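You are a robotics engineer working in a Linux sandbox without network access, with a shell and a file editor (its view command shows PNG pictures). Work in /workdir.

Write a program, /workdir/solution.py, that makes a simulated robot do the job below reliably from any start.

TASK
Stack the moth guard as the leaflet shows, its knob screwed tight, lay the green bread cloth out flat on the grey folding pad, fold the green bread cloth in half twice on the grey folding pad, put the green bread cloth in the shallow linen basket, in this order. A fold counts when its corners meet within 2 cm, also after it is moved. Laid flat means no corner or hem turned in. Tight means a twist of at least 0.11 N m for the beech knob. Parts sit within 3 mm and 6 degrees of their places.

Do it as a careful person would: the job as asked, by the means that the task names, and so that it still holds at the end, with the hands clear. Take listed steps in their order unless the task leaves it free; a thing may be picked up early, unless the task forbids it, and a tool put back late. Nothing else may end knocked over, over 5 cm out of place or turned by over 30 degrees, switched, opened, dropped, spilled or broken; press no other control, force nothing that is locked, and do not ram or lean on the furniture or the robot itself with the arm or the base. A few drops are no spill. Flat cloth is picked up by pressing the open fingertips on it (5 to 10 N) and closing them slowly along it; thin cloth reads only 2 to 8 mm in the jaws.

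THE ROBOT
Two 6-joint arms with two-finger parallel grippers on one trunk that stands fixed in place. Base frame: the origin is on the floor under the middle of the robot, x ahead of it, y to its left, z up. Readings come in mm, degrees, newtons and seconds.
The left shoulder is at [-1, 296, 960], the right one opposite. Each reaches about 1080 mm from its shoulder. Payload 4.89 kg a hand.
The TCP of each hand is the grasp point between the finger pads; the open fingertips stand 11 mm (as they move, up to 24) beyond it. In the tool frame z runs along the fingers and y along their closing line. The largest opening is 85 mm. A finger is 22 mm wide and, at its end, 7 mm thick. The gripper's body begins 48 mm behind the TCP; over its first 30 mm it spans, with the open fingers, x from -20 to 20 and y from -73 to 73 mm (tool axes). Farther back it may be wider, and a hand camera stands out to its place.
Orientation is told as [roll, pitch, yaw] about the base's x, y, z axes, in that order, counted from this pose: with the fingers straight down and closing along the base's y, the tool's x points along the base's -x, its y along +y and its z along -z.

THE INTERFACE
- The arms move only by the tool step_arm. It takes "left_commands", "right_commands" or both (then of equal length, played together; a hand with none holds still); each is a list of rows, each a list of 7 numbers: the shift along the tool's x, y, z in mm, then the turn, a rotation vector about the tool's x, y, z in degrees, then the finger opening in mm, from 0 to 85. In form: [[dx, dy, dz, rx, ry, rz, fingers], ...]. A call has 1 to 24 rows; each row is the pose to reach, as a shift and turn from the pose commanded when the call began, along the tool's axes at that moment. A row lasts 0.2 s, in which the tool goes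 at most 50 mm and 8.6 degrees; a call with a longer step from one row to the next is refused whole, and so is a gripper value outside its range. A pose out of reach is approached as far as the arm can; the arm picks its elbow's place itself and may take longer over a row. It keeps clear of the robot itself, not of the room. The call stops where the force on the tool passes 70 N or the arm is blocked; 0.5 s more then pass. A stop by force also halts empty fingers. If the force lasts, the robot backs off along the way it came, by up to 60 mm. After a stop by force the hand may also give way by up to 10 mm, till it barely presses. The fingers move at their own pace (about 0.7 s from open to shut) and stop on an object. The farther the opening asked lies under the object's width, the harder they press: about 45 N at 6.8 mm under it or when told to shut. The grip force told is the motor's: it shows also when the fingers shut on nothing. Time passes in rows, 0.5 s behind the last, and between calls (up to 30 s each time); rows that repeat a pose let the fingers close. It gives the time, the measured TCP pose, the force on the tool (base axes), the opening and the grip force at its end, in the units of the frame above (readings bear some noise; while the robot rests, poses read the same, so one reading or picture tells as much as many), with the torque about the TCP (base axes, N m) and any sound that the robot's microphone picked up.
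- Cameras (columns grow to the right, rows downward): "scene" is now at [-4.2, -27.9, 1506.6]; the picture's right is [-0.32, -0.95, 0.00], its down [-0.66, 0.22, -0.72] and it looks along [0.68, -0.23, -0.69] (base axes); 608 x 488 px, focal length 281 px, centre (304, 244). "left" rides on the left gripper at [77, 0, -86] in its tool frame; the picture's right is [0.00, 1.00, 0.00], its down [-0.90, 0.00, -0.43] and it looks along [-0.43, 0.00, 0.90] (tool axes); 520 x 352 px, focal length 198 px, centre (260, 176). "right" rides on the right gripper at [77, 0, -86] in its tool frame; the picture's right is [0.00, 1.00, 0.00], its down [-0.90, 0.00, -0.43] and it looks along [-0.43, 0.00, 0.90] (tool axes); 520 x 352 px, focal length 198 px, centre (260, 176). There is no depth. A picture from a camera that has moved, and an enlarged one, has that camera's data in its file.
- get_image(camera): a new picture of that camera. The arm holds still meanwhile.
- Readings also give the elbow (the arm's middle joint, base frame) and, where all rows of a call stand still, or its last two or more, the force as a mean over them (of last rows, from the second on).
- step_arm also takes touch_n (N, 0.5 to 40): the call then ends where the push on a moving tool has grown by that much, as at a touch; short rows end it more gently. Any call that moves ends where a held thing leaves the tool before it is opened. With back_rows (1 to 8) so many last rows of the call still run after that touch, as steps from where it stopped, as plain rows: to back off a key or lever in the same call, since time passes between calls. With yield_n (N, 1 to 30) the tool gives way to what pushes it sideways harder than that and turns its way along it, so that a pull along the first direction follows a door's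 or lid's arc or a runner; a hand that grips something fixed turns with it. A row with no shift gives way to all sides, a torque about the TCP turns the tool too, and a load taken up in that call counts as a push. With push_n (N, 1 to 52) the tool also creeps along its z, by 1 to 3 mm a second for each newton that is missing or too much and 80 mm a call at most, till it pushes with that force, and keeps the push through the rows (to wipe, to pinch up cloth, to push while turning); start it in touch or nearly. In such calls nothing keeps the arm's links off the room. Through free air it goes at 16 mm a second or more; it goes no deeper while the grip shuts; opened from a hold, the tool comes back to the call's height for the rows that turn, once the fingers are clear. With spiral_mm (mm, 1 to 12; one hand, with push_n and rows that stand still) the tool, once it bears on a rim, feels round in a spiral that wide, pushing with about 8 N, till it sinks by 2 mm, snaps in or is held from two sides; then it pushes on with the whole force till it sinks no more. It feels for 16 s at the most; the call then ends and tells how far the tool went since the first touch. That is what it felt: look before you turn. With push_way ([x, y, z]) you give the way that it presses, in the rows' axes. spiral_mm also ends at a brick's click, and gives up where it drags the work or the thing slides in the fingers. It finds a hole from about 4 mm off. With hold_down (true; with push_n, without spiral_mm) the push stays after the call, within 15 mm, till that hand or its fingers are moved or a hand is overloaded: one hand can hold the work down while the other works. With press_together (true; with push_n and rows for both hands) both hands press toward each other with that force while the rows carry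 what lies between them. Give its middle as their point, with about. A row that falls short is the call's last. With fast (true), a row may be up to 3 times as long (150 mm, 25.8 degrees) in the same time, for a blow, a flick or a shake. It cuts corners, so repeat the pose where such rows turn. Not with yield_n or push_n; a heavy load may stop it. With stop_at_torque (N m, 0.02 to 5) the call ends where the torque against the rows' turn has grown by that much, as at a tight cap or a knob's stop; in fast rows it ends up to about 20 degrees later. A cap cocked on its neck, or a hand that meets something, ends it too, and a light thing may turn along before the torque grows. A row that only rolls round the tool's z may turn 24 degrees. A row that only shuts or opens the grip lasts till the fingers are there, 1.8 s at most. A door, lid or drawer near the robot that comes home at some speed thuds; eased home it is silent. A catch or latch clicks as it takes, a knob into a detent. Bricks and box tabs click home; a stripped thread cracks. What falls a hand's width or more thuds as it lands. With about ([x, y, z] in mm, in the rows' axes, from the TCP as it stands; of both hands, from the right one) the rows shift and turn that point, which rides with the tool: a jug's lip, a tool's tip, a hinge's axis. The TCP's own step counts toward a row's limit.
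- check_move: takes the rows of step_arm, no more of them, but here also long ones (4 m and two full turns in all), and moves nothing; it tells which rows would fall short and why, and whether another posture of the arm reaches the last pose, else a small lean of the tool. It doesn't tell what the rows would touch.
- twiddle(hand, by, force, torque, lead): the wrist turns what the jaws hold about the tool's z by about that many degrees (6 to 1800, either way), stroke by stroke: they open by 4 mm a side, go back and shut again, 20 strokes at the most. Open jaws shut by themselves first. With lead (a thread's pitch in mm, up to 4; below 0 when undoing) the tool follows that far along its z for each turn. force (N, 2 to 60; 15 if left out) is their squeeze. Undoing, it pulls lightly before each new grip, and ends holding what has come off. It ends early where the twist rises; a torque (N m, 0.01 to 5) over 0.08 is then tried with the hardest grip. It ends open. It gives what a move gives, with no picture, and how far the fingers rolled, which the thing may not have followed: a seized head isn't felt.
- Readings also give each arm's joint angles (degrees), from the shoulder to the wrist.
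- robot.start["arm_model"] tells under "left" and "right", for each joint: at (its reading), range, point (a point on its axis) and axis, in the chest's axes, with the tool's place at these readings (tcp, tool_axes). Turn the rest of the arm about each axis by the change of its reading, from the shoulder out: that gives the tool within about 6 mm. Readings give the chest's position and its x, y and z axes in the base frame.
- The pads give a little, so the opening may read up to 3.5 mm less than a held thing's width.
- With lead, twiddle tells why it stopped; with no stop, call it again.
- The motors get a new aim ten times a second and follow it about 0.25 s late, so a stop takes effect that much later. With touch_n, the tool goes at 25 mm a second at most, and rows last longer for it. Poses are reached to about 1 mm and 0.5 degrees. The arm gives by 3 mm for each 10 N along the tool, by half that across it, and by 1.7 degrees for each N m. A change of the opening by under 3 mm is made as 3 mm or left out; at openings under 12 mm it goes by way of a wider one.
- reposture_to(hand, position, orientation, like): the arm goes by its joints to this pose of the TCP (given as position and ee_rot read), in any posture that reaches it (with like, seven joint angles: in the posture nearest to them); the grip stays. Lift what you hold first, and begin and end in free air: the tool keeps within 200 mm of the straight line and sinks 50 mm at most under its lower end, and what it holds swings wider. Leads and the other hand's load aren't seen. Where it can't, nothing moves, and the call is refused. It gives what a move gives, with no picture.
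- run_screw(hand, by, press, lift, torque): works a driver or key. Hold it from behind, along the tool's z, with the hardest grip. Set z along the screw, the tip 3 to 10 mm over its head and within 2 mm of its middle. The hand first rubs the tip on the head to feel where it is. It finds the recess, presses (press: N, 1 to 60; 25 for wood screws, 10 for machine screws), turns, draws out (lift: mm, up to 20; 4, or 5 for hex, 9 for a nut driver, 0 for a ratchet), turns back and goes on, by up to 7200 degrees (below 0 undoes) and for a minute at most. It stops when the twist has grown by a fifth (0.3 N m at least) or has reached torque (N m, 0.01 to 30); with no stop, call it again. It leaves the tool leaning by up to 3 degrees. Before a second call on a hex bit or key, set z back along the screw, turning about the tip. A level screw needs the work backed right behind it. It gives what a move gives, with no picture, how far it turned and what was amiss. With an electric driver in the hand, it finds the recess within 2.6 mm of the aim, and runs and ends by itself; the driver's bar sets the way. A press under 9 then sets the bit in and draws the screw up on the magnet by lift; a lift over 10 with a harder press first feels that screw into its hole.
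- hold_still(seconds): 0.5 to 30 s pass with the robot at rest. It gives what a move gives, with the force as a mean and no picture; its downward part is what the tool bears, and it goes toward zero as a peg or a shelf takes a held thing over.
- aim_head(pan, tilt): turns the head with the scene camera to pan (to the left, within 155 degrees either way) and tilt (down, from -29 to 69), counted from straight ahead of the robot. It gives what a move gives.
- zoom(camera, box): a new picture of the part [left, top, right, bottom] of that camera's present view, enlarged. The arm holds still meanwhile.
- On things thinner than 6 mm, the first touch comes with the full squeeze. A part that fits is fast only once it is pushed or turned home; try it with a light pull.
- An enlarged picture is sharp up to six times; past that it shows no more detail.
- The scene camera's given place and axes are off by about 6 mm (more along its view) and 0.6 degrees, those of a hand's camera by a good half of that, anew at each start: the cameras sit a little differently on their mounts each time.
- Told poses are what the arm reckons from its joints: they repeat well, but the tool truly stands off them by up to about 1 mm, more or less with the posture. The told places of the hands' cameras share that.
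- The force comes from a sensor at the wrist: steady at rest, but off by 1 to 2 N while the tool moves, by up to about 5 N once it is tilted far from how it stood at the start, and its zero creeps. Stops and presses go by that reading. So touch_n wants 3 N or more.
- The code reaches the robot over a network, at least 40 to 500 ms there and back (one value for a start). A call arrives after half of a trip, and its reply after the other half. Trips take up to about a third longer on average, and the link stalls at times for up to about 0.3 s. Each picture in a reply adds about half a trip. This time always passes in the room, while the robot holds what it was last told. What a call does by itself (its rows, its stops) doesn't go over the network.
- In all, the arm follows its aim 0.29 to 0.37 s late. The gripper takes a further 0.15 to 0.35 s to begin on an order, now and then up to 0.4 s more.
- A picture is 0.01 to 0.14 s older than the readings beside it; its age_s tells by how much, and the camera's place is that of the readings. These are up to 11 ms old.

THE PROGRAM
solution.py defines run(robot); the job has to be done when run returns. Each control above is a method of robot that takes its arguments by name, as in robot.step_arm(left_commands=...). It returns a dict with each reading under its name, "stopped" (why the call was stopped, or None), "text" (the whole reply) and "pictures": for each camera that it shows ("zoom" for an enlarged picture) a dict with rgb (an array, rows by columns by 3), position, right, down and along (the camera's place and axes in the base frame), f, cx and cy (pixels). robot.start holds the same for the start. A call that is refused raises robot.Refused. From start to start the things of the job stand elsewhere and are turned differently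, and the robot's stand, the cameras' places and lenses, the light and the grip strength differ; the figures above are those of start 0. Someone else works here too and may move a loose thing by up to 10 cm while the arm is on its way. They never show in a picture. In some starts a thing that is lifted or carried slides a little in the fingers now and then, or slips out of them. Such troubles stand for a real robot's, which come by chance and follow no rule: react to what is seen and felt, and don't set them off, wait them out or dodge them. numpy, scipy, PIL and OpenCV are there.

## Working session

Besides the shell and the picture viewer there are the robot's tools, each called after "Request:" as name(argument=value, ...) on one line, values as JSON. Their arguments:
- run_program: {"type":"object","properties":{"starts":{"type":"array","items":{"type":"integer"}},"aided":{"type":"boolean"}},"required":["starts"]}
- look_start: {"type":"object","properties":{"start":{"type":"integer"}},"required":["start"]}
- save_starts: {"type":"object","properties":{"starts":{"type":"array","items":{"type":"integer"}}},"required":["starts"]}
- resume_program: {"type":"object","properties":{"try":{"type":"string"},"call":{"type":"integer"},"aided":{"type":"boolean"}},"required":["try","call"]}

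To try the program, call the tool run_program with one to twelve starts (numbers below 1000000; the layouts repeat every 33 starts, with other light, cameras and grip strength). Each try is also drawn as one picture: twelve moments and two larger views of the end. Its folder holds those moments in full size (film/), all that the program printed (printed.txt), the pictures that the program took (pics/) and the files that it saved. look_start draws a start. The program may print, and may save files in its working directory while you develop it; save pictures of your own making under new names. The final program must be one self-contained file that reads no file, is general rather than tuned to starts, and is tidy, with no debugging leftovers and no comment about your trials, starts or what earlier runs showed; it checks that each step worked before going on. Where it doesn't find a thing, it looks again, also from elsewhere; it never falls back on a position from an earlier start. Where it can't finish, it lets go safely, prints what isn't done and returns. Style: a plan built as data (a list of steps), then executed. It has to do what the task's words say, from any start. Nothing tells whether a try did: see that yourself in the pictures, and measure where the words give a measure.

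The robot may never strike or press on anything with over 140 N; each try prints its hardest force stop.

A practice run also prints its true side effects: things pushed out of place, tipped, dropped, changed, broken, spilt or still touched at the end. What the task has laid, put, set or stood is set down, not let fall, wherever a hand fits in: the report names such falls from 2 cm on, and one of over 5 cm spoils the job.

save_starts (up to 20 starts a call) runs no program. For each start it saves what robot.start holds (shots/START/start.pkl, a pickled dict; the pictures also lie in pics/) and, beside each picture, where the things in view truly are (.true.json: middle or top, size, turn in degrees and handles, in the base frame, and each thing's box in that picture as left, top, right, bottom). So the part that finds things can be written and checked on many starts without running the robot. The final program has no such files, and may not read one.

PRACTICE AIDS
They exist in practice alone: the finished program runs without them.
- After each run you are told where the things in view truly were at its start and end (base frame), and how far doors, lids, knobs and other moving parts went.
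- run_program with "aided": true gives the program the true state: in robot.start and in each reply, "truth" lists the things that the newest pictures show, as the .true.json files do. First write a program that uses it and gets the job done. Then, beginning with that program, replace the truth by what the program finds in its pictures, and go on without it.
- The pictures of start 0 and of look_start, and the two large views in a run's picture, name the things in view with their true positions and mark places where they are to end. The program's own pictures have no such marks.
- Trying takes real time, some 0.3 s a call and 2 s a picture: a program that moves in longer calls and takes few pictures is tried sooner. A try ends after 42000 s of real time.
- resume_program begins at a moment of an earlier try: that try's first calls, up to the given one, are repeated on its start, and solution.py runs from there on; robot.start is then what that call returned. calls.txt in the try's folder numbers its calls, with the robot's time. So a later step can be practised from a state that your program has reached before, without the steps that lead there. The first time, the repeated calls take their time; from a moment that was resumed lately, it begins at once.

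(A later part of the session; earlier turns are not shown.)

```bash
cd /workdir && cat src/a_base.py
```

```text
import copy
import math
import random
from collections import namedtuple
from contextlib import suppress
from functools import partial

import cv2
import numpy as np
from scipy import ndimage
from scipy.spatial.transform import Rotation

UP = np.array([0.0, 0.0, 1.0])
FINGERS_DOWN = np.diag([-1.0, 1.0, -1.0])
HANDS = ("left", "right")
SIDES = {"left": 1, "right": -1}
BASKET_HEIGHT = 46.0


class Miss(Exception):
    """An attempt at a step did not work out."""


class Undone(Miss):
    """The result of the step before no longer holds."""


# ---------------------------------------------------------------- geometry

def unit(v):
    v = np.asarray(v, float)
    return v / max(np.linalg.norm(v), 1e-9)


def norm(v):
    return float(np.linalg.norm(v))


def at_height(p, z):
    return np.array([p[0], p[1], z], float)


def heading(deg):
    return np.array([math.cos(math.radians(deg)), math.sin(math.radians(deg)), 0.0])


def bearing(v):
    return math.degrees(math.atan2(v[1], v[0]))


def wrap(deg, period=360.0):
    return (deg + period / 2) % period - period / 2


def turn(axis, deg):
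    return Rotation.from_rotvec(unit(axis) * deg, degrees=True).as_matrix()


def turn_vector(matrix):
    return Rotation.from_matrix(matrix).as_rotvec(degrees=True)


def tool_axes(yaw, lean=0.0, toward=None):
    """Fingers down and turned by yaw, then leaned so that they point toward a bearing."""
    axes = turn(UP, yaw) @ FINGERS_DOWN
    if lean:
        axes = turn(np.cross(heading(yaw if toward is None else toward), UP), lean) @ axes
    return axes


def finger_length(opening):
    """How far the fingertips stand beyond the TCP."""
    return 24 - 13 * (opening / 85) ** 1.9


class Frame:
    """A level frame, turned by a yaw."""

    def __init__(self, centre, yaw):
        self.centre, self.yaw = centre, yaw
        self.x, self.y = heading(yaw), heading(yaw + 90)

    def at(self, x, y, z=0.0):
        return self.centre + x * self.x + y * self.y + z * UP

    def local(self, points):
        return (np.asarray(points)[..., :2] - self.centre[:2]) @ np.array([self.x[:2], self.y[:2]]).T


class Picture:
    """A camera picture with its pinhole model."""

    def __init__(self, data):
        self.rgb = np.ascontiguousarray(data["rgb"])
        self.position = np.array(data["position"], float)
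        self.axes = np.array([unit(data[k]) for k in ("right", "down", "along")])
        self.f = float(data["f"])
        self.centre = np.array([data["cx"], data["cy"]], float) - 0.5
        self.size = np.array(self.rgb.shape[1::-1])
        self.free = np.ones(self.rgb.shape[:2], bool)

    def pixel(self, points):
        local = (np.asarray(points, float) - self.position) @ self.axes.T
        return self.centre + self.f * local[..., :2] / np.maximum(local[..., 2:], 1e-3)

    def ray(self, pixels):
        flat = (np.asarray(pixels, float) - self.centre) / self.f
        rays = np.concatenate([flat, np.ones_like(flat[..., :1])], -1) @ self.axes
        return rays / np.linalg.norm(rays, axis=-1, keepdims=True)

    def on_plane(self, pixels, z):
        rays = self.ray(pixels)
        return self.position + rays * (z - self.position[2]) / rays[..., 2:]

    def hide_hand(self, p, axes, opening):
        """Marks the pixels that the camera's own gripper covers."""
        half, tip = opening / 2, finger_length(opening)
        blocks = [(12, [(half - 1, tip + 1), (half + 8, tip + 1), (half - 1, tip - 40), (half + 9, tip - 40)]),
                  (19, [(half + 2, tip - 24), (half + 16, tip - 24), (half - 6, tip - 44), (8, -56), (73, -56)]),
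                  (20, [(0, -46), (40, -46), (0, -70), (73, -70)])]
        covered = np.zeros(self.free.shape, np.uint8)
        for depth, outline in blocks:
            for side in (1, -1):
                corners = np.array([(x, side * y, z) for y, z in outline for x in (depth, -depth)])
                cv2.fillConvexPoly(covered, cv2.convexHull(self.pixel(p + corners @ axes.T).astype(np.int32)), 1)
        self.free = covered == 0


# ---------------------------------------------------------------- the arms

class Reach:
    """Inverse kinematics of one arm in the posture that it starts in."""

    def __init__(self, model, chest):
        point, axis = np.array(model["point"], float), np.array(model["axis"], float)
        self.base = point[0] + chest
        self.range = np.array(model["range"], float)
        across = unit(axis[1])
        flat = lambda v: v - across * (v @ across)
        self.upper, self.fore = norm(flat(point[3] - point[1])), norm(flat(point[4] - point[3]))
        self.offset = (point[5] - point[0]) @ across
        self.side = np.sign(self.offset)
        tcp, along = np.array(model["tcp"], float), np.array(model["tool_axes"], float)[2]
        self.hand = (tcp - point[5]) @ along
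        self.wrist = abs((tcp - point[5]) @ unit(axis[5]))

    def solve(self, p, axes):
        """The spare reach in mm and the joint angles, with the places of the wrist."""
        centre = p - self.hand * axes[:, 2]
        d = centre - self.base
        radius = max(norm(d[:2]), abs(self.offset) + 1)
        azimuth = bearing(d) - math.degrees(math.asin(self.offset / radius))
        out, across = heading(azimuth), heading(azimuth + 90)
        w = unit(np.cross(axes[:, 2], across))
        joint = centre - self.wrist * w
        x, z = (joint - self.base) @ out, joint[2] - self.base[2]
        span = math.hypot(x, z)
        cosine = (span ** 2 - self.upper ** 2 - self.fore ** 2) / (2 * self.upper * self.fore)
        elbow = math.acos(np.clip(cosine, -1, 1))
        inner = math.atan2(self.fore * math.sin(elbow), self.upper + self.fore * math.cos(elbow))
        shoulder = 90 - math.degrees(math.atan2(z, x) + inner)
        pitch = shoulder + math.degrees(elbow) + math.degrees(math.atan2(w[2], w @ out))
        roll = 90 - self.side * math.degrees(math.asin(np.clip(axes[:, 2] @ across, -1, 1)))
        spin = self.side * math.degrees(math.atan2(w @ axes[:, 1], -w @ axes[:, 0]))
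        angles = np.array([self.side * azimuth, shoulder, 0, math.degrees(elbow), pitch, roll, spin])
        return self.upper + self.fore - span, angles, centre, joint - self.offset * across

    def margin(self, p, axes):
        """How comfortably a pose is reached; below zero it is not."""
        spare, angles, _, _ = self.solve(np.asarray(p, float), axes)
        room = np.minimum(angles - self.range[:, 0], self.range[:, 1] - angles)[[0, 1, 4, 5, 6]]
        return min(spare - 6, 3 * (room.min() - 4), 3 * (66 - abs(angles[5] - 90)))

    def nearest(self, p, axes, spare=4):
        """The place, drawn toward the shoulder as far as it is out of reach."""
        return p + 1.3 * min(0, self.solve(p, axes)[0] - spare) * unit(at_height(p - self.base, 0))

    def between(self, start, end):
        """Poses on the straight line from one pose to another that turn the wrist within its range."""
        ends = []
        for p, axes in (start, end):
            a = self.solve(p, axes)[1]
            ends.append(np.radians([self.side * a[0], a[4] - a[1] - a[3], self.side * (90 - a[5]), self.side * a[6]]))
        count = math.ceil(np.abs(ends[1] - ends[0]).max() / math.radians(35))
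        poses = []
        for t in np.arange(1, count) / max(count, 1):
            azimuth, pitch, roll, spin = ends[0] + t * (ends[1] - ends[0])
            out = heading(math.degrees(azimuth))
            across = np.cross(UP, out)
            w = math.cos(pitch) * out + math.sin(pitch) * UP
            z = math.sin(roll) * across + math.cos(roll) * np.cross(across, w)
            x = -math.cos(spin) * w - math.sin(spin) * np.cross(z, w)
            p, axes = start[0] + t * (end[0] - start[0]), np.column_stack([x, np.cross(z, x), z])
            poses.append((self.nearest(p, axes, 20), axes))
        return poses + [end]

    def balls(self, p, axes, opening):
        """Balls (centre and radius) that cover the hand, its camera and the wrist."""
        tip, half = finger_length(opening), opening / 2
        hand = [(0, 0, -72, 30), (0, 0, -108, 40), (0, 0, -150, 41), (0, 0, -195, 43), (0, 0, -250, 52),
                (50, 0, -100, 13), (82, 0, -97, 22)]
        for s in (1, -1):
            hand += [(6, s * (half + 3), tip - 6, 6), (-6, s * (half + 3), tip - 6, 6), (0, s * half, tip - 20, 11),
                     (0, s * (half + 8), tip - 40, 14), (0, s * (0.7 * half + 22), -42, 20),
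                     (0, s * (0.4 * half + 36), -62, 21)]
        hand = np.array(hand, float)
        _, angles, centre, joint = self.solve(p, axes)
        across = self.offset * heading(self.side * angles[0] + 90)
        wrist = [(*(joint + t * across), 52) for t in (0, 0.5, 1)] + [(*(joint + across + centre) / 2, 44)]
        return np.vstack([np.column_stack([p + hand[:, :3] @ axes.T, hand[:, 3]]), wrist])


class Body:
    """The robot's controls in terms of poses in the base frame."""

    def __init__(self, robot):
        self.robot = robot
        self.state = dict(robot.start)
        chest = np.array(self.state["chest position"], float)
        self.reach = {h: Reach(self.state["arm_model"][h], chest) for h in HANDS}
        self.aim = {h: self.pose(h) for h in HANDS}
        self.opening = {h: min(85.0, self.width(h)) for h in HANDS}
        self.first = {h: (Picture(robot.start["pictures"][h]), self.pose(h), self.width(h)) for h in HANDS}
        self.camera_offset = {h: np.zeros(3) for h in HANDS}

    def pose(self, hand):
        angles = self.state[hand + "_ee_rot"]
        axes = Rotation.from_euler("xyz", angles, degrees=True).as_matrix() @ FINGERS_DOWN
        return np.array(self.state[hand + "_position"], float), axes

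    def width(self, hand):
        return float(self.state[hand + "_grip_width"])

    def force(self, hand):
        return np.array(self.state[hand + "_wrist_force"], float)

    def call(self, name, **arguments):
        try:
            reply = getattr(self.robot, name)(**{key: value for key, value in arguments.items() if value is not None})
        except self.robot.Refused as refusal:
            raise Miss(f"{name} was refused: {refusal}") from None
        self.state.update(reply)
        return reply

    def play(self, poses, **options):
        """One call: poses maps a hand to its rows (position, axes, opening)."""
        for hand, rows in poses.items():
            p0, axes0 = self.aim[hand]
            options[hand + "_commands"] = [
                [round(float(v), 3) for v in (*(axes0.T @ (p - p0)), *turn_vector(axes0.T @ axes), opening)]
                for p, axes, opening in rows]
        reply = self.call("step_arm", **options)
        bent = reply["stopped"] or any(k in options for k in ("push_n", "yield_n"))
        for hand, rows in poses.items():
            p, axes, self.opening[hand] = rows[-1]
            here, facing = self.pose(hand)
            astray = norm(here - p) > 3 or norm(turn_vector(facing.T @ axes)) > 2
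            self.aim[hand] = (here, facing) if bent or astray else (np.array(p, float), axes)
        if reply["stopped"] and "asked" not in reply["stopped"]:
            raise Miss(reply["stopped"])
        return reply

    def travel(self, ways, pace=42.0, **options):
        """Moves hands together through waypoints (position, axes, opening); None keeps a value."""
        last = {h: (*self.aim[h], self.opening[h]) for h in ways}
        rows = {h: [] for h in ways}
        for leg in range(max(map(len, ways.values()))):
            goal = {h: tuple(old if new is None else new for old, new in zip(last[h], way[min(leg, len(way) - 1)]))
                    for h, way in ways.items()}
            swing = {h: turn_vector(last[h][1].T @ goal[h][1]) for h in ways}
            count = 1
            for h in ways:
                shift = norm(goal[h][0] - last[h][0])
                spin = 22 if shift < 1e-3 and norm(swing[h][:2]) < 1e-3 else 8
                count = max(count, math.ceil(max(shift / pace, norm(swing[h]) / spin) - 1e-6))
            for h in ways:
                for t in np.arange(1, count + 1) / count:
                    rows[h].append((last[h][0] + t * (goal[h][0] - last[h][0]),
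                                    last[h][1] @ Rotation.from_rotvec(t * swing[h], degrees=True).as_matrix(),
                                    goal[h][2]))
            last = goal
        total = len(next(iter(rows.values())))
        chunk = math.ceil(total / math.ceil(total / 24))
        for first in range(0, total, chunk):
            reply = self.play({h: r[first:first + chunk] for h, r in rows.items()}, **options)
            if reply["stopped"]:
                break
            if any(norm(self.pose(h)[0] - r[first:first + chunk][-1][0]) > 20 for h, r in rows.items()):
                raise Miss("a hand did not reach its place")
        return reply

    def route(self, hand, stops):
        """Waypoints through the stops (position, axes, opening) that keep the wrist within its range."""
        way, last = [], self.aim[hand]
        for p, axes, opening in stops:
            goal = (last[0] if p is None else p, last[1] if axes is None else axes)
            way += [(*pose, opening) for pose in self.reach[hand].between(last, goal)]
            last = goal
        return way

    def go(self, hand, p=None, axes=None, opening=None, **options):
        return self.travel({hand: self.route(hand, [(p, axes, opening)])}, **options)

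    def camera(self, hand, pose):
        """Where a hand's camera is, and its axes, with the tool at a pose."""
        picture, (p, axes), _ = self.first[hand]
        change = pose[1] @ axes.T
        return pose[0] + change @ (picture.position - p) + pose[1] @ self.camera_offset[hand], picture.axes @ change.T

    def look(self, camera, point=None, radius=None):
        """A new picture, enlarged round a point if one is given."""
        if camera not in HANDS:
            return Picture(self.call("get_image", camera=camera)["pictures"][camera])
        p, axes = self.pose(camera)
        if point is None:
            picture = Picture(self.call("get_image", camera=camera)["pictures"][camera])
        else:
            whole = copy.copy(self.first[camera][0])
            whole.position, whole.axes = self.camera(camera, (p, axes))
            sight = unit(point - whole.position)
            marks = whole.pixel([point + s * radius * unit(np.cross(sight, a)) for a in whole.axes[:2] for s in (1, -1)])
            size = whole.size * np.clip((np.ptp(marks, axis=0) / whole.size).max(), 1 / 6, 0.98)
            corner = np.clip((marks.min(0) + marks.max(0) - size) / 2, 0, whole.size - size)
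            box = [round(float(v)) for v in (*corner, *(corner + size))]
            picture = Picture(self.call("zoom", camera=camera, box=box)["pictures"]["zoom"])
        picture.position += axes @ self.camera_offset[camera]
        picture.hide_hand(p, axes, self.width(camera))
        return picture
```

```bash
cd /workdir && cat src/b_room.py src/d_outline.py
```

```text
# ---------------------------------------------------------------- the table and what stands on it

class Room:
    """The table, pad and basket; what a hand must keep clear of is listed as upright posts (x, y, top, radius)."""

    def __init__(self, body):
        self.body = body
        self.z = np.mean([body.pose(h)[0][2] for h in HANDS]) - 320
        self.pad = self.basket = None
        self.posts = {}

    def clearance(self, hand, p, axes, opening, ignore=()):
        """The gap in mm between a hand at a pose and the nearest thing."""
        balls = self.body.reach[hand].balls(np.asarray(p, float), axes, opening)
        gap = (balls[:, 2] - balls[:, 3])[balls[:, 3] > 15].min() - self.z
        posts = [post for name, group in self.posts.items() if name not in ignore for post in group]
        if posts:
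            posts = np.array(posts, float)
            beside = np.linalg.norm(balls[:, None, :2] - posts[:, :2], axis=-1) - posts[:, 3]
            above = balls[:, 2:3] - posts[:, 2]
            apart = np.where((beside > 0) & (above > 0), np.hypot(beside, above), np.maximum(beside, above))
            gap = min(gap, (apart - balls[:, 3:]).min())
        return float(gap)

    def ease(self, hand, poses, opening, ignore=()):
        """The least of spare reach and clearance over some poses; below zero they will not do."""
        return min(min(self.body.reach[hand].margin(p, axes), self.clearance(hand, p, axes, opening, ignore))
                   for p, axes in poses)

    def twist(self, hand, pose):
        """How far the wrist has to roll to get to a pose."""
        solve = self.body.reach[hand].solve
        return abs(solve(*pose)[1][6] - solve(*self.body.aim[hand])[1][6])

    def over(self, hand, p, axes, opening=None, height=225):
        """Waypoints up to a height above the table, across and down to a pose."""
        here, facing = self.body.aim[hand]
        stops = []
        for place, turned, wide in ((here, facing, None), (p, axes, opening)):
            if place[2] < self.z + height - 10:
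                stops.append((self.body.reach[hand].nearest(at_height(place, self.z + height), turned), turned, wide))
        return self.body.route(hand, stops + [(p, axes, opening)])

    def hop(self, hand, p, axes, opening=None, height=225, **options):
        return self.body.travel({hand: self.over(hand, p, axes, opening, height)}, **options)

    def park(self, *hands):
        """Takes hands out of the way, each in front of its own shoulder."""
        ways = {}
        for hand in hands:
            reach = self.body.reach[hand]
            place = at_height(reach.base + [380, -60 * reach.side, 0], self.z + 330)
            if norm(self.body.aim[hand][0] - place) > 40:
                ways[hand] = self.over(hand, place, tool_axes(0), 85)
        if ways:
            self.body.travel(ways)

    def view(self, hand, point, distance, radius=None, leans=(-6, 4, -16, 14, -26, 24, -38, 36), yaws=range(-180, 180, 30)):
        """A picture of a point from as nearly above as the hand gets."""
        poses = []
        for lean in leans:
            for yaw in yaws:
                axes = tool_axes(yaw, lean)
                camera = self.body.camera(hand, (np.zeros(3), axes))[0]
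                pose = point - distance * (axes @ unit([-0.115, 0, 1])) - camera, axes
                cost = abs(lean + 6) + 0.08 * self.twist(hand, pose) - 10 * min(0, self.ease(hand, [pose], 85) - 8)
                poses.append((cost, pose))
        self.hop(hand, *min(poses, key=lambda option: option[0])[1], 85)
        return self.body.look(hand, point, radius) if radius else self.body.look(hand)

    def sweep(self, point, height=450):
        """Two enlarged pictures from one place of the right hand's camera that together show the whole pad."""
        body, pictures = self.body, []
        stances = [tool_axes(self.pad.yaw, lean) for lean in (-8, 12)]
        stances = [(body.camera("right", (np.zeros(3), axes))[0], axes) for axes in stances]
        eye = point - 95 * self.pad.x + height * UP
        eye = body.reach["right"].nearest(eye - stances[0][0], stances[0][1], 8) + stances[0][0]
        for (camera, axes), ahead in zip(stances, (-135, 100)):
            self.hop("right", eye - camera, axes, 85)
            pictures.append(body.look("right", point + ahead * self.pad.x, 195))
        return pictures

    def green_heaps(self, picture, near, half):
        """The middles of green patches on the table, the largest first."""
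        plan = Plan(picture, at_height(near, self.z + 30), half, 4.0)
        green = tint(plan.rgb, "green")
        mask = plan.seen & (green - ndimage.median_filter(green[::8, ::8], 15).repeat(8, 0).repeat(8, 1)
                            [:len(green), :len(green)] > 0.14)
        labels, count = ndimage.label(opened(closed(mask, 3), 4))
        patches = sorted((plan.xy[labels == k + 1] for k in range(count)), key=len, reverse=True)
        return [patch for patch in patches if len(patch) > 250]

    def calibrate(self):
        """Finds where the hand cameras sit, from their own fingers seen against several backgrounds."""
        body = self.body
        self.park(*HANDS)
        views = {h: [body.first[h]] for h in HANDS}
        body.camera_offset = {h: np.zeros(3) for h in HANDS}
        for yaw in (110, 55, -50, 0):
            body.travel({h: [(None, tool_axes(yaw * body.reach[h].side), 85)] for h in HANDS})
            for hand in HANDS:
                views[hand].append((body.look(hand), body.pose(hand), body.width(hand)))
        body.camera_offset = {h: camera_offset(views[h]) for h in HANDS}

    def survey(self):
        """Finds the table's height, the pad under the cloth and the basket."""
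        self.park(*HANDS)
        heaps = self.green_heaps(self.body.look("scene"), np.array([520.0, 0, 0]), 680)
        ahead = [np.array([760.0, y, self.z]) for y in (-300, -80, -520)]
        for near in [at_height(heap.mean(0), self.z) for heap in heaps[:2]] + ahead:
            pictures = [self.view("right", near + [-70, y, 0], 500, leans=(0, 10, 20, 30), yaws=(0,)) for y in (0, -240)]
            z = table_height(pictures, near, self.z + np.arange(-130, 130, 4.0))
            pad = Square(pictures[0], at_height(near, z), 190, (390, 490), "slate")
            heaps = self.green_heaps(pictures[0], pad.centre, 300)
            if pad.score > 0.2 and heaps:
                break
        else:
            raise Miss("the pad with the cloth is not in sight")
        self.posts["cloth"] = [(*xy, z + 85, 16) for xy in heaps[0][::24]]
        self.z = z
        self.z = self.touch(pad)
        pad = self.pad = Square(pictures[0], at_height(pad.centre, self.z), 40, (390, 490), "slate")
        self.posts["leaflet"] = [(*pad.at(pad.half + back, y)[:2], self.z + top, 30) for y in range(-304, 305, 38)
                                 for back, top in ((-50, 60), (-25, 130), (0, 200), (30, 280))]
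        self.basket = Frame(pad.at(0, -pad.half - 160, BASKET_HEIGHT), pad.yaw)
        if not self.see_basket(pictures[1]):
            self.find_basket()
        self.park("right")

    def see_basket(self, picture):
        """Notes where the basket is, if a picture shows it."""
        basket = Square(picture, self.basket.centre, 190, (220, 315), "brown")
        if basket.score < 0.38:
            return False
        self.basket = basket
        edge = np.linspace(-1, 1, 17) * basket.half
        self.posts["basket"] = [(*basket.at(*xy)[:2], self.z + BASKET_HEIGHT + 5, 9) for along in edge
                                for side in edge[[0, -1]] for xy in ((along, side), (side, along))]
        return True

    def find_basket(self):
        for shift in ((0, 0), (-80, 60), (80, -60), (-60, -120)):
            if self.see_basket(self.view("right", self.basket.at(*shift), 400)):
                return
        raise Miss("the basket is not in sight")

    def touch(self, pad):
        """The pad's height, felt on a bare spot."""
        axes = tool_axes(0)
        spots = [pad.at(x, y, finger_length(0)) for x in (-180, -120, -50) for y in range(-120, 121, 40)]
        spot = max(spots, key=lambda p: self.ease("right", [(p, axes)], 0))
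        self.hop("right", spot + 24 * UP, axes, 0)
        if not self.body.go("right", spot - 48 * UP, touch_n=3, pace=2)["stopped"]:
            raise Miss("the pad is not where it was seen")
        return self.body.pose("right")[0][2] - finger_length(0)


# ---------------------------------------------------------------- seeing the cloth

class Corner:
    """A true corner of the cloth with the hems that leave it, anticlockwise (+1) and clockwise (-1)."""

    def __init__(self, tip, hems):
        self.tip, self.hems = tip, hems
        self.way = {s: unit(h[min(len(h) - 1, 22)] - tip) for s, h in hems.items()}
        self.inward = unit(self.way[1] + self.way[-1])
        self.length = {s: 2.0 * (len(h) - 1) for s, h in hems.items()}


class Outline:
    """The cloth from above: its rim every 2 mm, which parts of that are hem, and its true corners."""

    def __init__(self, picture, centre):
        plan = self.plan = Plan(picture, centre, 340)
        light, over_red, over_blue = log_colours(plan.rgb)
        green = over_red + 0.45 * over_blue
        middle = plan.seen & (np.abs(plan.xy - centre[:2]).max(-1) < 215)
        plain = np.percentile(green[middle], 20)
        tinted = green[middle & (green > plain + 0.14)]
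        full = np.median(tinted) if tinted.size > 500 else plain + 0.3
        self.green = (green - plain) / (full - plain)
        self.light = light
        dyed = opened((self.green > 0.45) & plan.seen, 1)
        dyed = ndimage.binary_propagation(opened(self.green > 0.7, 4) & plan.seen, mask=closed(dyed, 9)) & dyed
        self.mask = ndimage.binary_fill_holes(largest(closed(dyed, 13)))
        self.area = float(self.mask.sum())
        self.corners = []
        if self.area < 3000:
            return
        self.whole = not (ndimage.binary_dilation(self.mask, iterations=3) & ~plan.seen).any()
        self.middle = plan.xy[self.mask].mean(0)
        self.stripes = self.mask & opened(self.green < 0.4, 2)
        self.rim = self._trace()
        self.hem = self._hem_contrast()
        self.corners = self._find_corners()

    def _trace(self):
        found, _ = cv2.findContours(self.mask.astype(np.uint8), cv2.RETR_EXTERNAL, cv2.CHAIN_APPROX_NONE)
        rim = found[0][:, 0].astype(float)
        if cv2.contourArea(found[0], True) < 0:
            rim = rim[::-1]
        rim = ndimage.gaussian_filter1d(rim, 1.5, axis=0, mode="wrap")
        loop = np.vstack([rim, rim[:1]])
        run = np.r_[0, np.cumsum(np.linalg.norm(np.diff(loop, axis=0), axis=1))]
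        marks = np.linspace(0, run[-1], int(run[-1] / 2), endpoint=False)
        return np.stack([np.interp(marks, run, loop[:, k]) for k in (0, 1)], -1) + self.plan.origin

    def _hem_contrast(self):
        """How plainly the stitched line of a hem runs beside each point of the rim."""
        smooth = ndimage.gaussian_filter1d(self.rim, 2.0, axis=0, mode="wrap")
        ahead = np.roll(smooth, -2, 0) - np.roll(smooth, 2, 0)
        inward = left_of(ahead) / np.maximum(np.linalg.norm(ahead, axis=1, keepdims=True), 1e-6)
        depths = np.arange(2.0, 18.1, 0.5)
        strip = sample(self.light, smooth[:, None] + inward[:, None] * depths[:, None] - self.plan.origin)
        line = np.minimum(strip[:, :-14], strip[:, 14:]) - strip[:, 7:-7]
        line = ndimage.median_filter(ndimage.maximum_filter1d(line, 3, axis=1), (9, 1), mode="wrap")
        return line.max(1)

    def _find_corners(self):
        rim, count = self.rim, len(self.rim)
        ahead, behind = np.roll(rim, -12, 0) - np.roll(rim, -2, 0), np.roll(rim, 2, 0) - np.roll(rim, 12, 0)
        bend = np.degrees(np.arctan2((left_of(behind) * ahead).sum(1), (behind * ahead).sum(1)))
        jut = np.linalg.norm(rim - (np.roll(rim, 6, 0) + np.roll(rim, -6, 0)) / 2, axis=1) * np.sign(bend)
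        peaks = np.flatnonzero((jut == ndimage.maximum_filter1d(jut, 15, mode="wrap")) & (bend > 58) & (bend < 122))
        kinks = (np.abs(bend) > 33) & (np.abs(jut) == ndimage.maximum_filter1d(np.abs(jut), 9, mode="wrap"))
        hemmed = self.hem > 0.035
        lost = ~ndimage.minimum_filter1d(ndimage.maximum_filter1d(hemmed, 13, mode="wrap"), 13, mode="wrap")
        corners = []
        for peak in peaks:
            hems = {}
            for sense in (1, -1):
                order = (peak + sense * np.arange(min(count - 1, 190))) % count
                stops = np.flatnonzero((kinks | lost)[order[8:]])
                end = 8 + stops[0] if len(stops) else len(order) - 1
                near = np.flatnonzero(kinks[order[end:end + 8]])
                end += near[0] if len(near) else 0
                if end >= 16 and hemmed[order[7:16]].mean() > 0.6:
                    hems[sense] = rim[order[:end + 1]]
            if len(hems) == 2:
                corner = Corner(rim[peak], hems)
                spot = np.linalg.norm(self.plan.xy - corner.tip - 52 * corner.inward, axis=-1) < 36
                if self.stripes[spot].mean() > 0.06:
                    corners.append(corner)
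        return corners


class Quad:
    """Four straight sides fitted to an outline. Seen toward a bearing, its corners are listed anticlockwise
    from the near left one, and its sides from the near one."""

    def __init__(self, outline, toward):
        rim = outline.rim
        yaw = toward + wrap(cv2.minAreaRect(rim.astype(np.float32))[2] - toward, 90)
        normals = np.array([heading(yaw + turned)[:2] for turned in (180, 270, 0, 90)])
        offsets = (rim @ normals.T).max(0)
        for _ in range(6):
            apart = rim @ normals.T - offsets
            owner = np.argmax(apart, 1)
            for k in range(4):
                weights = (owner == k) / (1 + (apart[:, k] / 4) ** 2) + 1e-9
                across = np.linalg.eigh(np.cov(rim.T, aweights=weights, bias=True))[1][:, 0]
                normals[k] = across * np.sign(across @ normals[k])
                offsets[k] = np.average(rim, 0, weights) @ normals[k]
        self.corners = np.array([at_height(np.linalg.lstsq(normals[[k - 1, k]], offsets[[k - 1, k]], rcond=None)[0],
                                           outline.plan.z) for k in range(4)])
        self.sides = np.linalg.norm(np.roll(self.corners, -1, 0) - self.corners, axis=1)
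        self.middle = self.corners.mean(0)
        self.yaw = bearing(self.corners[0] - self.corners[1]) - 90
        self.skew = abs(norm(self.corners[0] - self.corners[2]) - norm(self.corners[1] - self.corners[3]))
        self.blunt = max(np.linalg.norm(rim - corner[:2], axis=1).min() for corner in self.corners)
        self.ragged = np.abs((rim @ normals.T - offsets).max(1)).max()
        self.hemmed = min(((outline.hem > 0.035) & (owner == k)).sum() / (1 + (owner == k).sum()) for k in range(4))


def cloth_edge(picture, start, end, outward, within):
    """How far outward of a line on the table the cloth's edge runs."""
    offsets = np.arange(-within, within, 0.5)
    pixels = picture.pixel(np.linspace(start, end, 25)[:, None] + offsets[:, None] * outward)
    seen = sample(np.pad(picture.free, 1).astype(float), pixels + 1) > 0.99
    green = np.where(seen, sample(tint(picture.rgb, "green"), pixels), np.nan)[:, seen.any(0)]
    if green.shape[1] > 20:
        green = np.nanpercentile(green, 65, axis=0)
        dyed = ndimage.binary_opening(green > np.percentile(green, 93) - 0.17, iterations=3)
        if dyed.any() and not dyed[-8:].any():
            return offsets[seen.any(0)][dyed].max()
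    raise Miss("the edge of the cloth is not where it should be")


def near_corner(picture, guess, yaw, side):
    """Where the cloth's near corner on a side lies, seen toward a bearing."""
    ahead, outward = heading(yaw), side * heading(yaw + 90)
    for first, last, within in ((10, 60, 42), (5, 30, 16)):
        guess = guess - ahead * cloth_edge(picture, guess - first * outward, guess - last * outward, -ahead, within)
        guess = guess + outward * cloth_edge(picture, guess + 6 * ahead, guess + 30 * ahead, outward, within)
    return guess


def hanging_cloth(pictures, grip, floor):
    """The points, 3 mm apart, within a few mm of which all the pictures show cloth hanging under a grip."""
    steps = np.arange(-150, 151, 3.0)
    points = np.stack(np.meshgrid(grip[0] + steps, grip[1] + steps, np.arange(floor, grip[2] - 30, 3.0)), -1)
    filled = np.ones(points.shape[:3], bool)
    for picture in pictures:
        green, over_red = tint(picture.rgb, "green"), log_colours(picture.rgb)[1]
        dyed = (green > np.median(green[picture.free]) + 0.12) & (over_red > np.median(over_red[picture.free]) + 0.04)
        cloth = cv2.dilate(closed(opened(dyed, 1), 11).astype(np.uint8), disc(3)) > 0
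        pixels = np.rint(picture.pixel(points[filled])).astype(int)
        column, row = np.clip(pixels, 0, picture.size - 1).T
        filled[filled] = cloth[row, column] & (pixels[:, 0] == column) & (pixels[:, 1] == row)
    return points[largest(filled)]
```

```bash
cd /workdir && cat src/f_cloth.py
```

```text
# ---------------------------------------------------------------- the cloth

class Cloth:
    """Handles the cloth. Hands are placed by their tips; a hand's yaw is the way in which the cloth leaves it."""

    TIP = 20.0
    LEAN = 48

    def __init__(self, room):
        self.room, self.body = room, room.body
        self.side = 358.0
        self.splay = {"left": 45, "right": 45}
        self.edge = None
        self.relays = 0

    def tip(self, hand):
        p, axes = self.body.aim[hand]
        return p + self.TIP * axes[:, 2]

    def holds(self, hand):
        return self.body.opening[hand] == 0 and self.body.width(hand) > 1.0

    def check_hold(self, *hands):
        if not all(map(self.holds, hands)):
            raise Miss("the cloth has slipped from the jaws")

    def stance(self, hand, tip, yaw, opening=30):
        """The least leaning pose that brings a hand's tip to a place, and how easy it is."""
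        radial, options = bearing(tip - self.body.reach[hand].base), []
        for lean in range(0, 73, 4):
            for aside in (0, 20, -20, 40) if lean else (0,):
                axes = tool_axes(yaw, lean, radial + aside)
                pose = tip - self.TIP * axes[:, 2], axes
                options.append((pose, self.room.ease(hand, [pose], opening)))
                if options[-1][1] > 6:
                    return options[-1]
        return max(options, key=lambda option: option[1])

    def carry(self, *stops, **options):
        """Moves through stops that map hands to (tip, yaw)."""
        ways = {hand: [(*self.stance(hand, *stop[hand])[0], None) for stop in stops] for hand in stops[0]}
        return self.body.travel(ways, **options)

    def abreast(self, middle, span, yaw):
        """A stop with both hands side by side, facing a bearing."""
        return {hand: (middle + side * span / 2 * heading(yaw + 90), yaw - side * self.splay[hand])
                for hand, side in SIDES.items()}

    def lip(self, hand, place, opening=0, yaw=None, lean=LEAN):
        """The row that puts the lower fingertip at a place, with one finger above the other and the camera outward."""
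        yaw = self.edge.yaw if yaw is None else yaw
        axes = tool_axes(yaw - 90 * SIDES[hand], lean, yaw)
        return place + axes @ [0, SIDES[hand] * opening / 2, -finger_length(opening)], axes, opening

    def feel_edge(self):
        """Finds the table's near edge with both hands."""
        room, body, pad, points = self.room, self.body, self.room.pad, []
        for hand, side in SIDES.items():
            def row(x, z):
                return self.lip(hand, pad.at(x, 140 * side, z), 60, pad.yaw, 42)
            for x in -pad.half - np.array([38, 70, 100]):
                room.hop(hand, *row(x, 12))
                if not body.go(hand, *row(x, -10), touch_n=4, pace=4)["stopped"]:
                    break
            if not body.go(hand, *row(x + 48, -10), touch_n=3, pace=2)["stopped"]:
                raise Miss("the table's edge is not beside the pad")
            points.append(at_height(pad.at(0, 140 * side) + body.pose(hand)[0] - row(0, 0)[0], room.z))
            body.go(hand, body.aim[hand][0] - 15 * pad.x)
        self.edge = Frame(np.mean(points, 0), bearing(points[0] - points[1]) - 90)
        room.park(*HANDS)
        if abs(self.edge.yaw - pad.yaw) > 2.5:
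            raise Miss("the table's edge does not run along the pad")

    def overview(self):
        """The cloth's outline; it is looked for on the pad first and then to both sides."""
        room = self.room
        for y in (0, -330, 200):
            outline = Outline(room.sweep(room.pad.at(0, y)), room.pad.at(0, y, 2))
            if outline.area > 8000:
                return outline
        raise Miss("the cloth is not in sight")

    def press(self, places, opening, shift=0.0):
        """Sets open fingertips on the cloth; places maps hands to (place, yaw)."""
        room, body, poses = self.room, self.body, {}
        for hand, (place, yaw) in places.items():
            options = [tool_axes(yaw, lean) for lean in sorted(range(-40, 41, 8), key=abs)]
            options = [(at_height(place, room.z) - axes @ [-11 * np.sign(axes[2, 0].round(3)), 0, finger_length(opening)],
                        axes) for axes in options]
            poses[hand] = max(options, key=lambda o: min(4, room.ease(hand, [o, (o[0] + shift, o[1])], opening)))
        body.travel({h: room.over(h, p + 24 * UP, axes, opening) for h, (p, axes) in poses.items()})
        for hand, (p, axes) in poses.items():
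            if not body.go(hand, p - 16 * UP, touch_n=4, pace=4)["stopped"]:
                raise Miss("the fingers have missed the table")

    def glide(self, hands, pivot, goal, angle=0.0):
        """Slides and turns the cloth under the fingertips, so that a point of it comes to a goal; then lifts them."""
        body, shift = self.body, at_height(goal - pivot, 0)
        stages = np.linspace(0, 1, 2 + int(abs(angle) / 7.5))[1:]
        ways = {h: [(pivot + min(1, 1.6 * t) * shift + turn(UP, t * angle) @ (body.aim[h][0] - pivot),
                     turn(UP, t * angle) @ body.aim[h][1], None) for t in stages] for h in hands}
        body.travel(ways, pace=14, push_n=4, push_way=(-UP @ body.aim[hands[-1]][1]).tolist())
        body.travel({h: [(body.aim[h][0] + 40 * UP, None, None)] for h in hands})

    def release(self, *hands):
        body = self.body
        body.travel({h: [(None, None, 56), (body.aim[h][0] + 70 * UP - 30 * body.aim[h][1][:, 2], None, None)]
                     for h in hands}, pace=20)

    def let_go(self):
        """Puts the cloth down on the pad if a hand may hold it, and takes both hands away."""
        room, body = self.room, self.body
        shut = [h for h in HANDS if body.opening[h] == 0]
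        for hand in HANDS:
            if hand not in shut:
                if room.pad.local(self.tip(hand))[0] < 25 - room.pad.half and self.tip(hand)[2] < room.z + 50:
                    body.go(hand, body.aim[hand][0] - 35 * room.pad.x + 8 * UP)
                room.park(hand)
        if shut:
            if max(self.tip(h)[2] for h in shut) > room.z + 25 or min(room.pad.local(self.tip(h))[0] for h in shut) < -200:
                span = np.clip(norm(self.tip(shut[0]) - self.tip(shut[-1])), 0, 220)
                self.carry({h: (at_height(self.tip(h), room.z + 330), room.pad.yaw - SIDES[h] * self.splay[h]) for h in shut})
                stops = [self.abreast(room.pad.at(x, 0, z), span, room.pad.yaw) for x, z in ((-90, 520), (-50, 300), (-70, 40))]
                self.carry(*({h: stop[h] for h in shut} for stop in stops), pace=30)
            self.release(*shut)
            room.park(*HANDS)


class Spreader(Cloth):
    """Lays the cloth out flat: it finds corners by letting it hang, and lays it down from two of them."""

    def grab_heap(self, outline):
        """The right hand takes the cloth wherever it is thickest."""
        room, body = self.room, self.body
        depth = ndimage.distance_transform_edt(outline.mask & (self.edge.local(outline.plan.xy)[..., 0] > 0))
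        inner = outline.plan.xy[depth > 0.8 * depth.max()]
        grips = [self.stance("right", at_height(random.choice(inner), room.z + 5), random.uniform(-30, 60), 60)
                 for _ in range(8)]
        p, axes = max(grips, key=lambda grip: min(grip[1], 6) - grip[0][1][2, 2])[0]
        room.hop("right", p + 90 * UP, axes, 56)
        body.travel({"right": [(p + z * UP, None, None) for z in range(44, -16, -4)]}, touch_n=3)
        body.go("right", opening=0, push_n=5)
        self.check_hold("right")
        body.go("right", body.reach["right"].nearest(p + 200 * UP, axes))

    def sight_lowest(self, taker, holder, yaw, level):
        """Looks at the hanging cloth from three sides, level with its lowest point; gives the cloth's points."""
        room, body = self.room, self.body
        aim = at_height(self.tip(holder), level)
        for _ in range(4):
            self.check_hold(holder)
            pictures = []
            for turned in (-28, 28, 0):
                room.hop(taker, aim + 58 * UP - 165 * heading(yaw + turned), tool_axes(yaw + turned, 66), 85, height=0)
                pictures.append(body.look(taker, aim, 125))
            points = hanging_cloth(pictures, self.tip(holder), room.z + 60)
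            lowest = points[:, 2].min() if len(points) > 300 else aim[2] + 110
            if lowest > self.tip(holder)[2] - 70:
                break
            if lowest < room.z + 170:
                body.go(holder, body.aim[holder][0] + (room.z + 220 - lowest) * UP)
                lowest = room.z + 220
            elif -85 < lowest - aim[2] < 20:
                return points
            aim[2] = lowest + 10
        raise Miss("the cloth does not hang from the hand")

    def take_lowest(self, taker, holder, height, length):
        """One hand lifts the cloth and the other takes its lowest point; gives the length between them."""
        room, body = self.room, self.body
        place = room.pad.at(-110, 40, height)
        yaw, level = bearing(place - body.reach[taker].base) - 8 * SIDES[taker], place[2] - length
        self.carry({holder: (place, -45 * SIDES[holder])})
        for bite in (20, 26, 32):
            points = self.sight_lowest(taker, holder, yaw, level)
            level = points[:, 2].min()
            tip = points[points[:, 2] < level + 5].mean(0)
            near = points[(np.abs(points[:, 2] - level - bite) < 5) & (np.linalg.norm(points - tip, axis=1) < 55)]
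            goal = near.mean(0) if len(near) else tip + bite * UP
            axes = max((tool_axes(yaw + turned, lean) for turned in (0, 15, -15) for lean in (74, 62)), key=lambda a: min(
                6, room.ease(taker, [(goal - back * a[:, 2] - 40 * UP, a) for back in (4, 110)], 70)))
            below = goal - 4 * axes[:, 2] - 40 * UP
            body.travel({taker: [(below - 100 * axes[:, 2], axes, 70), (below, None, None),
                                 (below + 40 * UP, None, None), (None, None, None), (None, None, 0)]}, pace=30)
            if self.holds(taker):
                self.splay[taker] = 70
                return norm(self.tip(holder) - self.tip(taker))
            body.travel({taker: [(None, None, 70), (below, None, None), (below - 100 * axes[:, 2], None, None)]})
        raise Miss("the lowest corner of the cloth eludes the jaws")

    def hand_over(self, holder, span):
        """Both hands come level and one lets go."""
        room, body = self.room, self.body
        self.carry(self.abreast(room.pad.at(-110, 40 + 50 * SIDES[holder], 560), min(span - 15, 220), room.pad.yaw))
        body.go(holder, opening=85)
        room.park(holder)

    def stretch(self, middle, yaw):
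        """Lifts the cloth by both grips and draws it taut between them; gives their distance."""
        span = min(norm(self.tip("left") - self.tip("right")) - 25, 380)
        self.carry(self.abreast(middle, span, yaw), pace=32)
        self.check_hold(*HANDS)
        self.carry(self.abreast(middle, min(span + 200, 1.45 * self.side), yaw), pace=4.5, touch_n=3)
        self.check_hold(*HANDS)
        return norm(self.tip("left") - self.tip("right")) - 10

    def lay(self, start, yaw, length, way):
        """Lowers the hanging cloth from a place and draws it a way along the pad, so that it trails toward a bearing."""
        facing = wrap(yaw, 180)
        span = self.stretch(start - 0.45 * length * heading(yaw) + (length + 70) * UP, facing)
        arc = [*(length * np.array([(-0.03, 1.14), (0, 1.05), (0.14, 0.94), (0.4, 0.68), (0.85, 0.14)])), (way, 10)]
        self.carry(*(self.abreast(start - x * heading(yaw) + z * UP, span, facing) for x, z in arc), pace=30)
        self.check_hold(*HANDS)

    def corner_toward(self, outline, way):
        """The outline's corner that juts out farthest toward a bearing: its tip and the way inward."""
        tip = outline.rim[np.argmax(outline.rim @ heading(way)[:2])]
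        for corner in outline.corners:
            if norm(corner.tip - tip) < 25:
                return at_height(corner.tip, self.room.z), bearing(corner.inward)
        near = outline.plan.xy[outline.mask & (np.linalg.norm(outline.plan.xy - tip, axis=-1) < 45)]
        return at_height(tip, self.room.z), bearing(near.mean(0) - tip)

    def pinch(self, hand, tip, inward):
        """Takes a corner: one finger stands beside its hem, and the other pushes the cloth up against it."""
        body, side = self.body, SIDES[hand]
        for opening, inset, beyond in ((38, 15, 3), (50, 20, 3), (60, 26, -6)):
            place = tip + inset * heading(inward - 45 * side) + (opening / 2 - beyond) * heading(inward + 45 * side)
            self.press({hand: (place, inward - 45 * side)}, opening)
            p, axes = body.aim[hand]
            body.play({hand: [(p, axes, opening), (p, axes, 0)]}, push_n=8, push_way=(-UP @ axes).tolist())
            body.go(hand, p + 12 * UP, pace=4)
            if self.holds(hand):
                self.splay[hand] = 90
                return
            body.go(hand, opening=30)
        raise Miss("a corner of the cloth eludes the jaws")

    def open_up(self, outline):
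        """Gets two neighbouring corners into the hands, by way of a triangle laid down from two opposite ones."""
        pad = self.room.pad
        self.grab_heap(outline)
        self.hand_over("right", self.take_lowest("left", "right", 520, 200))
        if self.take_lowest("right", "left", 660, 390) < self.side:
            self.hand_over("left", 300)
            self.hand_over("right", self.take_lowest("left", "right", 660, 400))
            self.take_lowest("right", "left", 660, 400)
        self.lay(pad.at(-30, 0) + 232 * heading(pad.yaw + 215), pad.yaw + 215, 0.7 * self.side, 240)
        self.release("right")
        outline = self.overview()
        offsets = outline.rim - self.tip("left")[:2]
        apart = np.linalg.norm(offsets, axis=1)
        angles = np.degrees(np.arctan2(offsets[:, 1], offsets[:, 0]))
        self.pinch("right", *self.corner_toward(outline, angles[apart > 0.6 * apart.max()].min() - 35))
        self.splay["left"] = 0

    def draw_back(self, outline):
        """Draws the part that hangs over the table's edge up onto the pad. The left hand lets go once the right
        one has the cloth under its fingers."""
        edge, places = self.edge, self.edge.local(outline.plan.xy)
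        inner = places[ndimage.distance_transform_edt(outline.mask & (places[..., 0] > 0)) > 42]
        if not len(inner):
            raise Miss("too little of the cloth lies on the table")
        middle = (inner[:, 1].min() + inner[:, 1].max()) / 2
        x, y = inner[np.argmax(inner[:, 0] - 0.7 * np.abs(inner[:, 1] - middle))]
        quad = Quad(outline, edge.yaw)
        askew = wrap(bearing(quad.corners[3] - quad.corners[2]) - 90 - edge.yaw)
        square = abs(askew) < 15 and abs(quad.sides[2] / self.side - 1) < 0.07
        shift = max((quad.sides[2] if square else self.side) - 22 - x, 14) * edge.x - (middle + 10) * edge.y
        self.press({"right": (edge.at(x, y), edge.yaw)}, 70, shift)
        if self.body.opening["left"] == 0:
            self.release("left")
            self.room.park("left")
        self.glide(["right"], edge.at(x, y), edge.at(x, y) + shift, -askew * square)

    def is_flat(self, outline):
        quad = Quad(outline, self.edge.yaw)
        return (quad.sides.min() > 0.88 * self.side and np.ptp(quad.sides) < 21 and quad.skew < 16
                and quad.blunt < 10.5 and quad.ragged < 10 and quad.hemmed > 0.8)

    def flatten(self):
        """Lays the cloth down with its held hem over the table's edge, where that falls open, until it lies flat."""
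        pad, edge = self.room.pad, self.edge
        self.room.posts.pop("cloth", None)
        lays = draws = 0
        while True:
            outline = self.overview()
            overhangs = edge.local(outline.rim)[:, 0].min() < 2
            if self.body.opening["left"] == 0 or overhangs and draws < 2:
                draws += 1
                self.draw_back(outline)
                continue
            if not overhangs and self.is_flat(outline):
                self.relays = 0
                return
            if lays == 3:
                raise Miss("the cloth does not come to lie flat")
            if overhangs or outline.area < 0.62 * self.side ** 2 or self.relays == 4:
                self.relays = 0
                self.open_up(outline)
            else:
                self.relays += 1
                for hand, side in SIDES.items():
                    self.pinch(hand, *self.corner_toward(outline, edge.yaw + 135 * side))
            self.lay(pad.at(70, -10), edge.yaw, self.side - 20, edge.local(pad.centre)[0] + 148)
            self.release("right")
            lays, draws = lays + 1, 0
```

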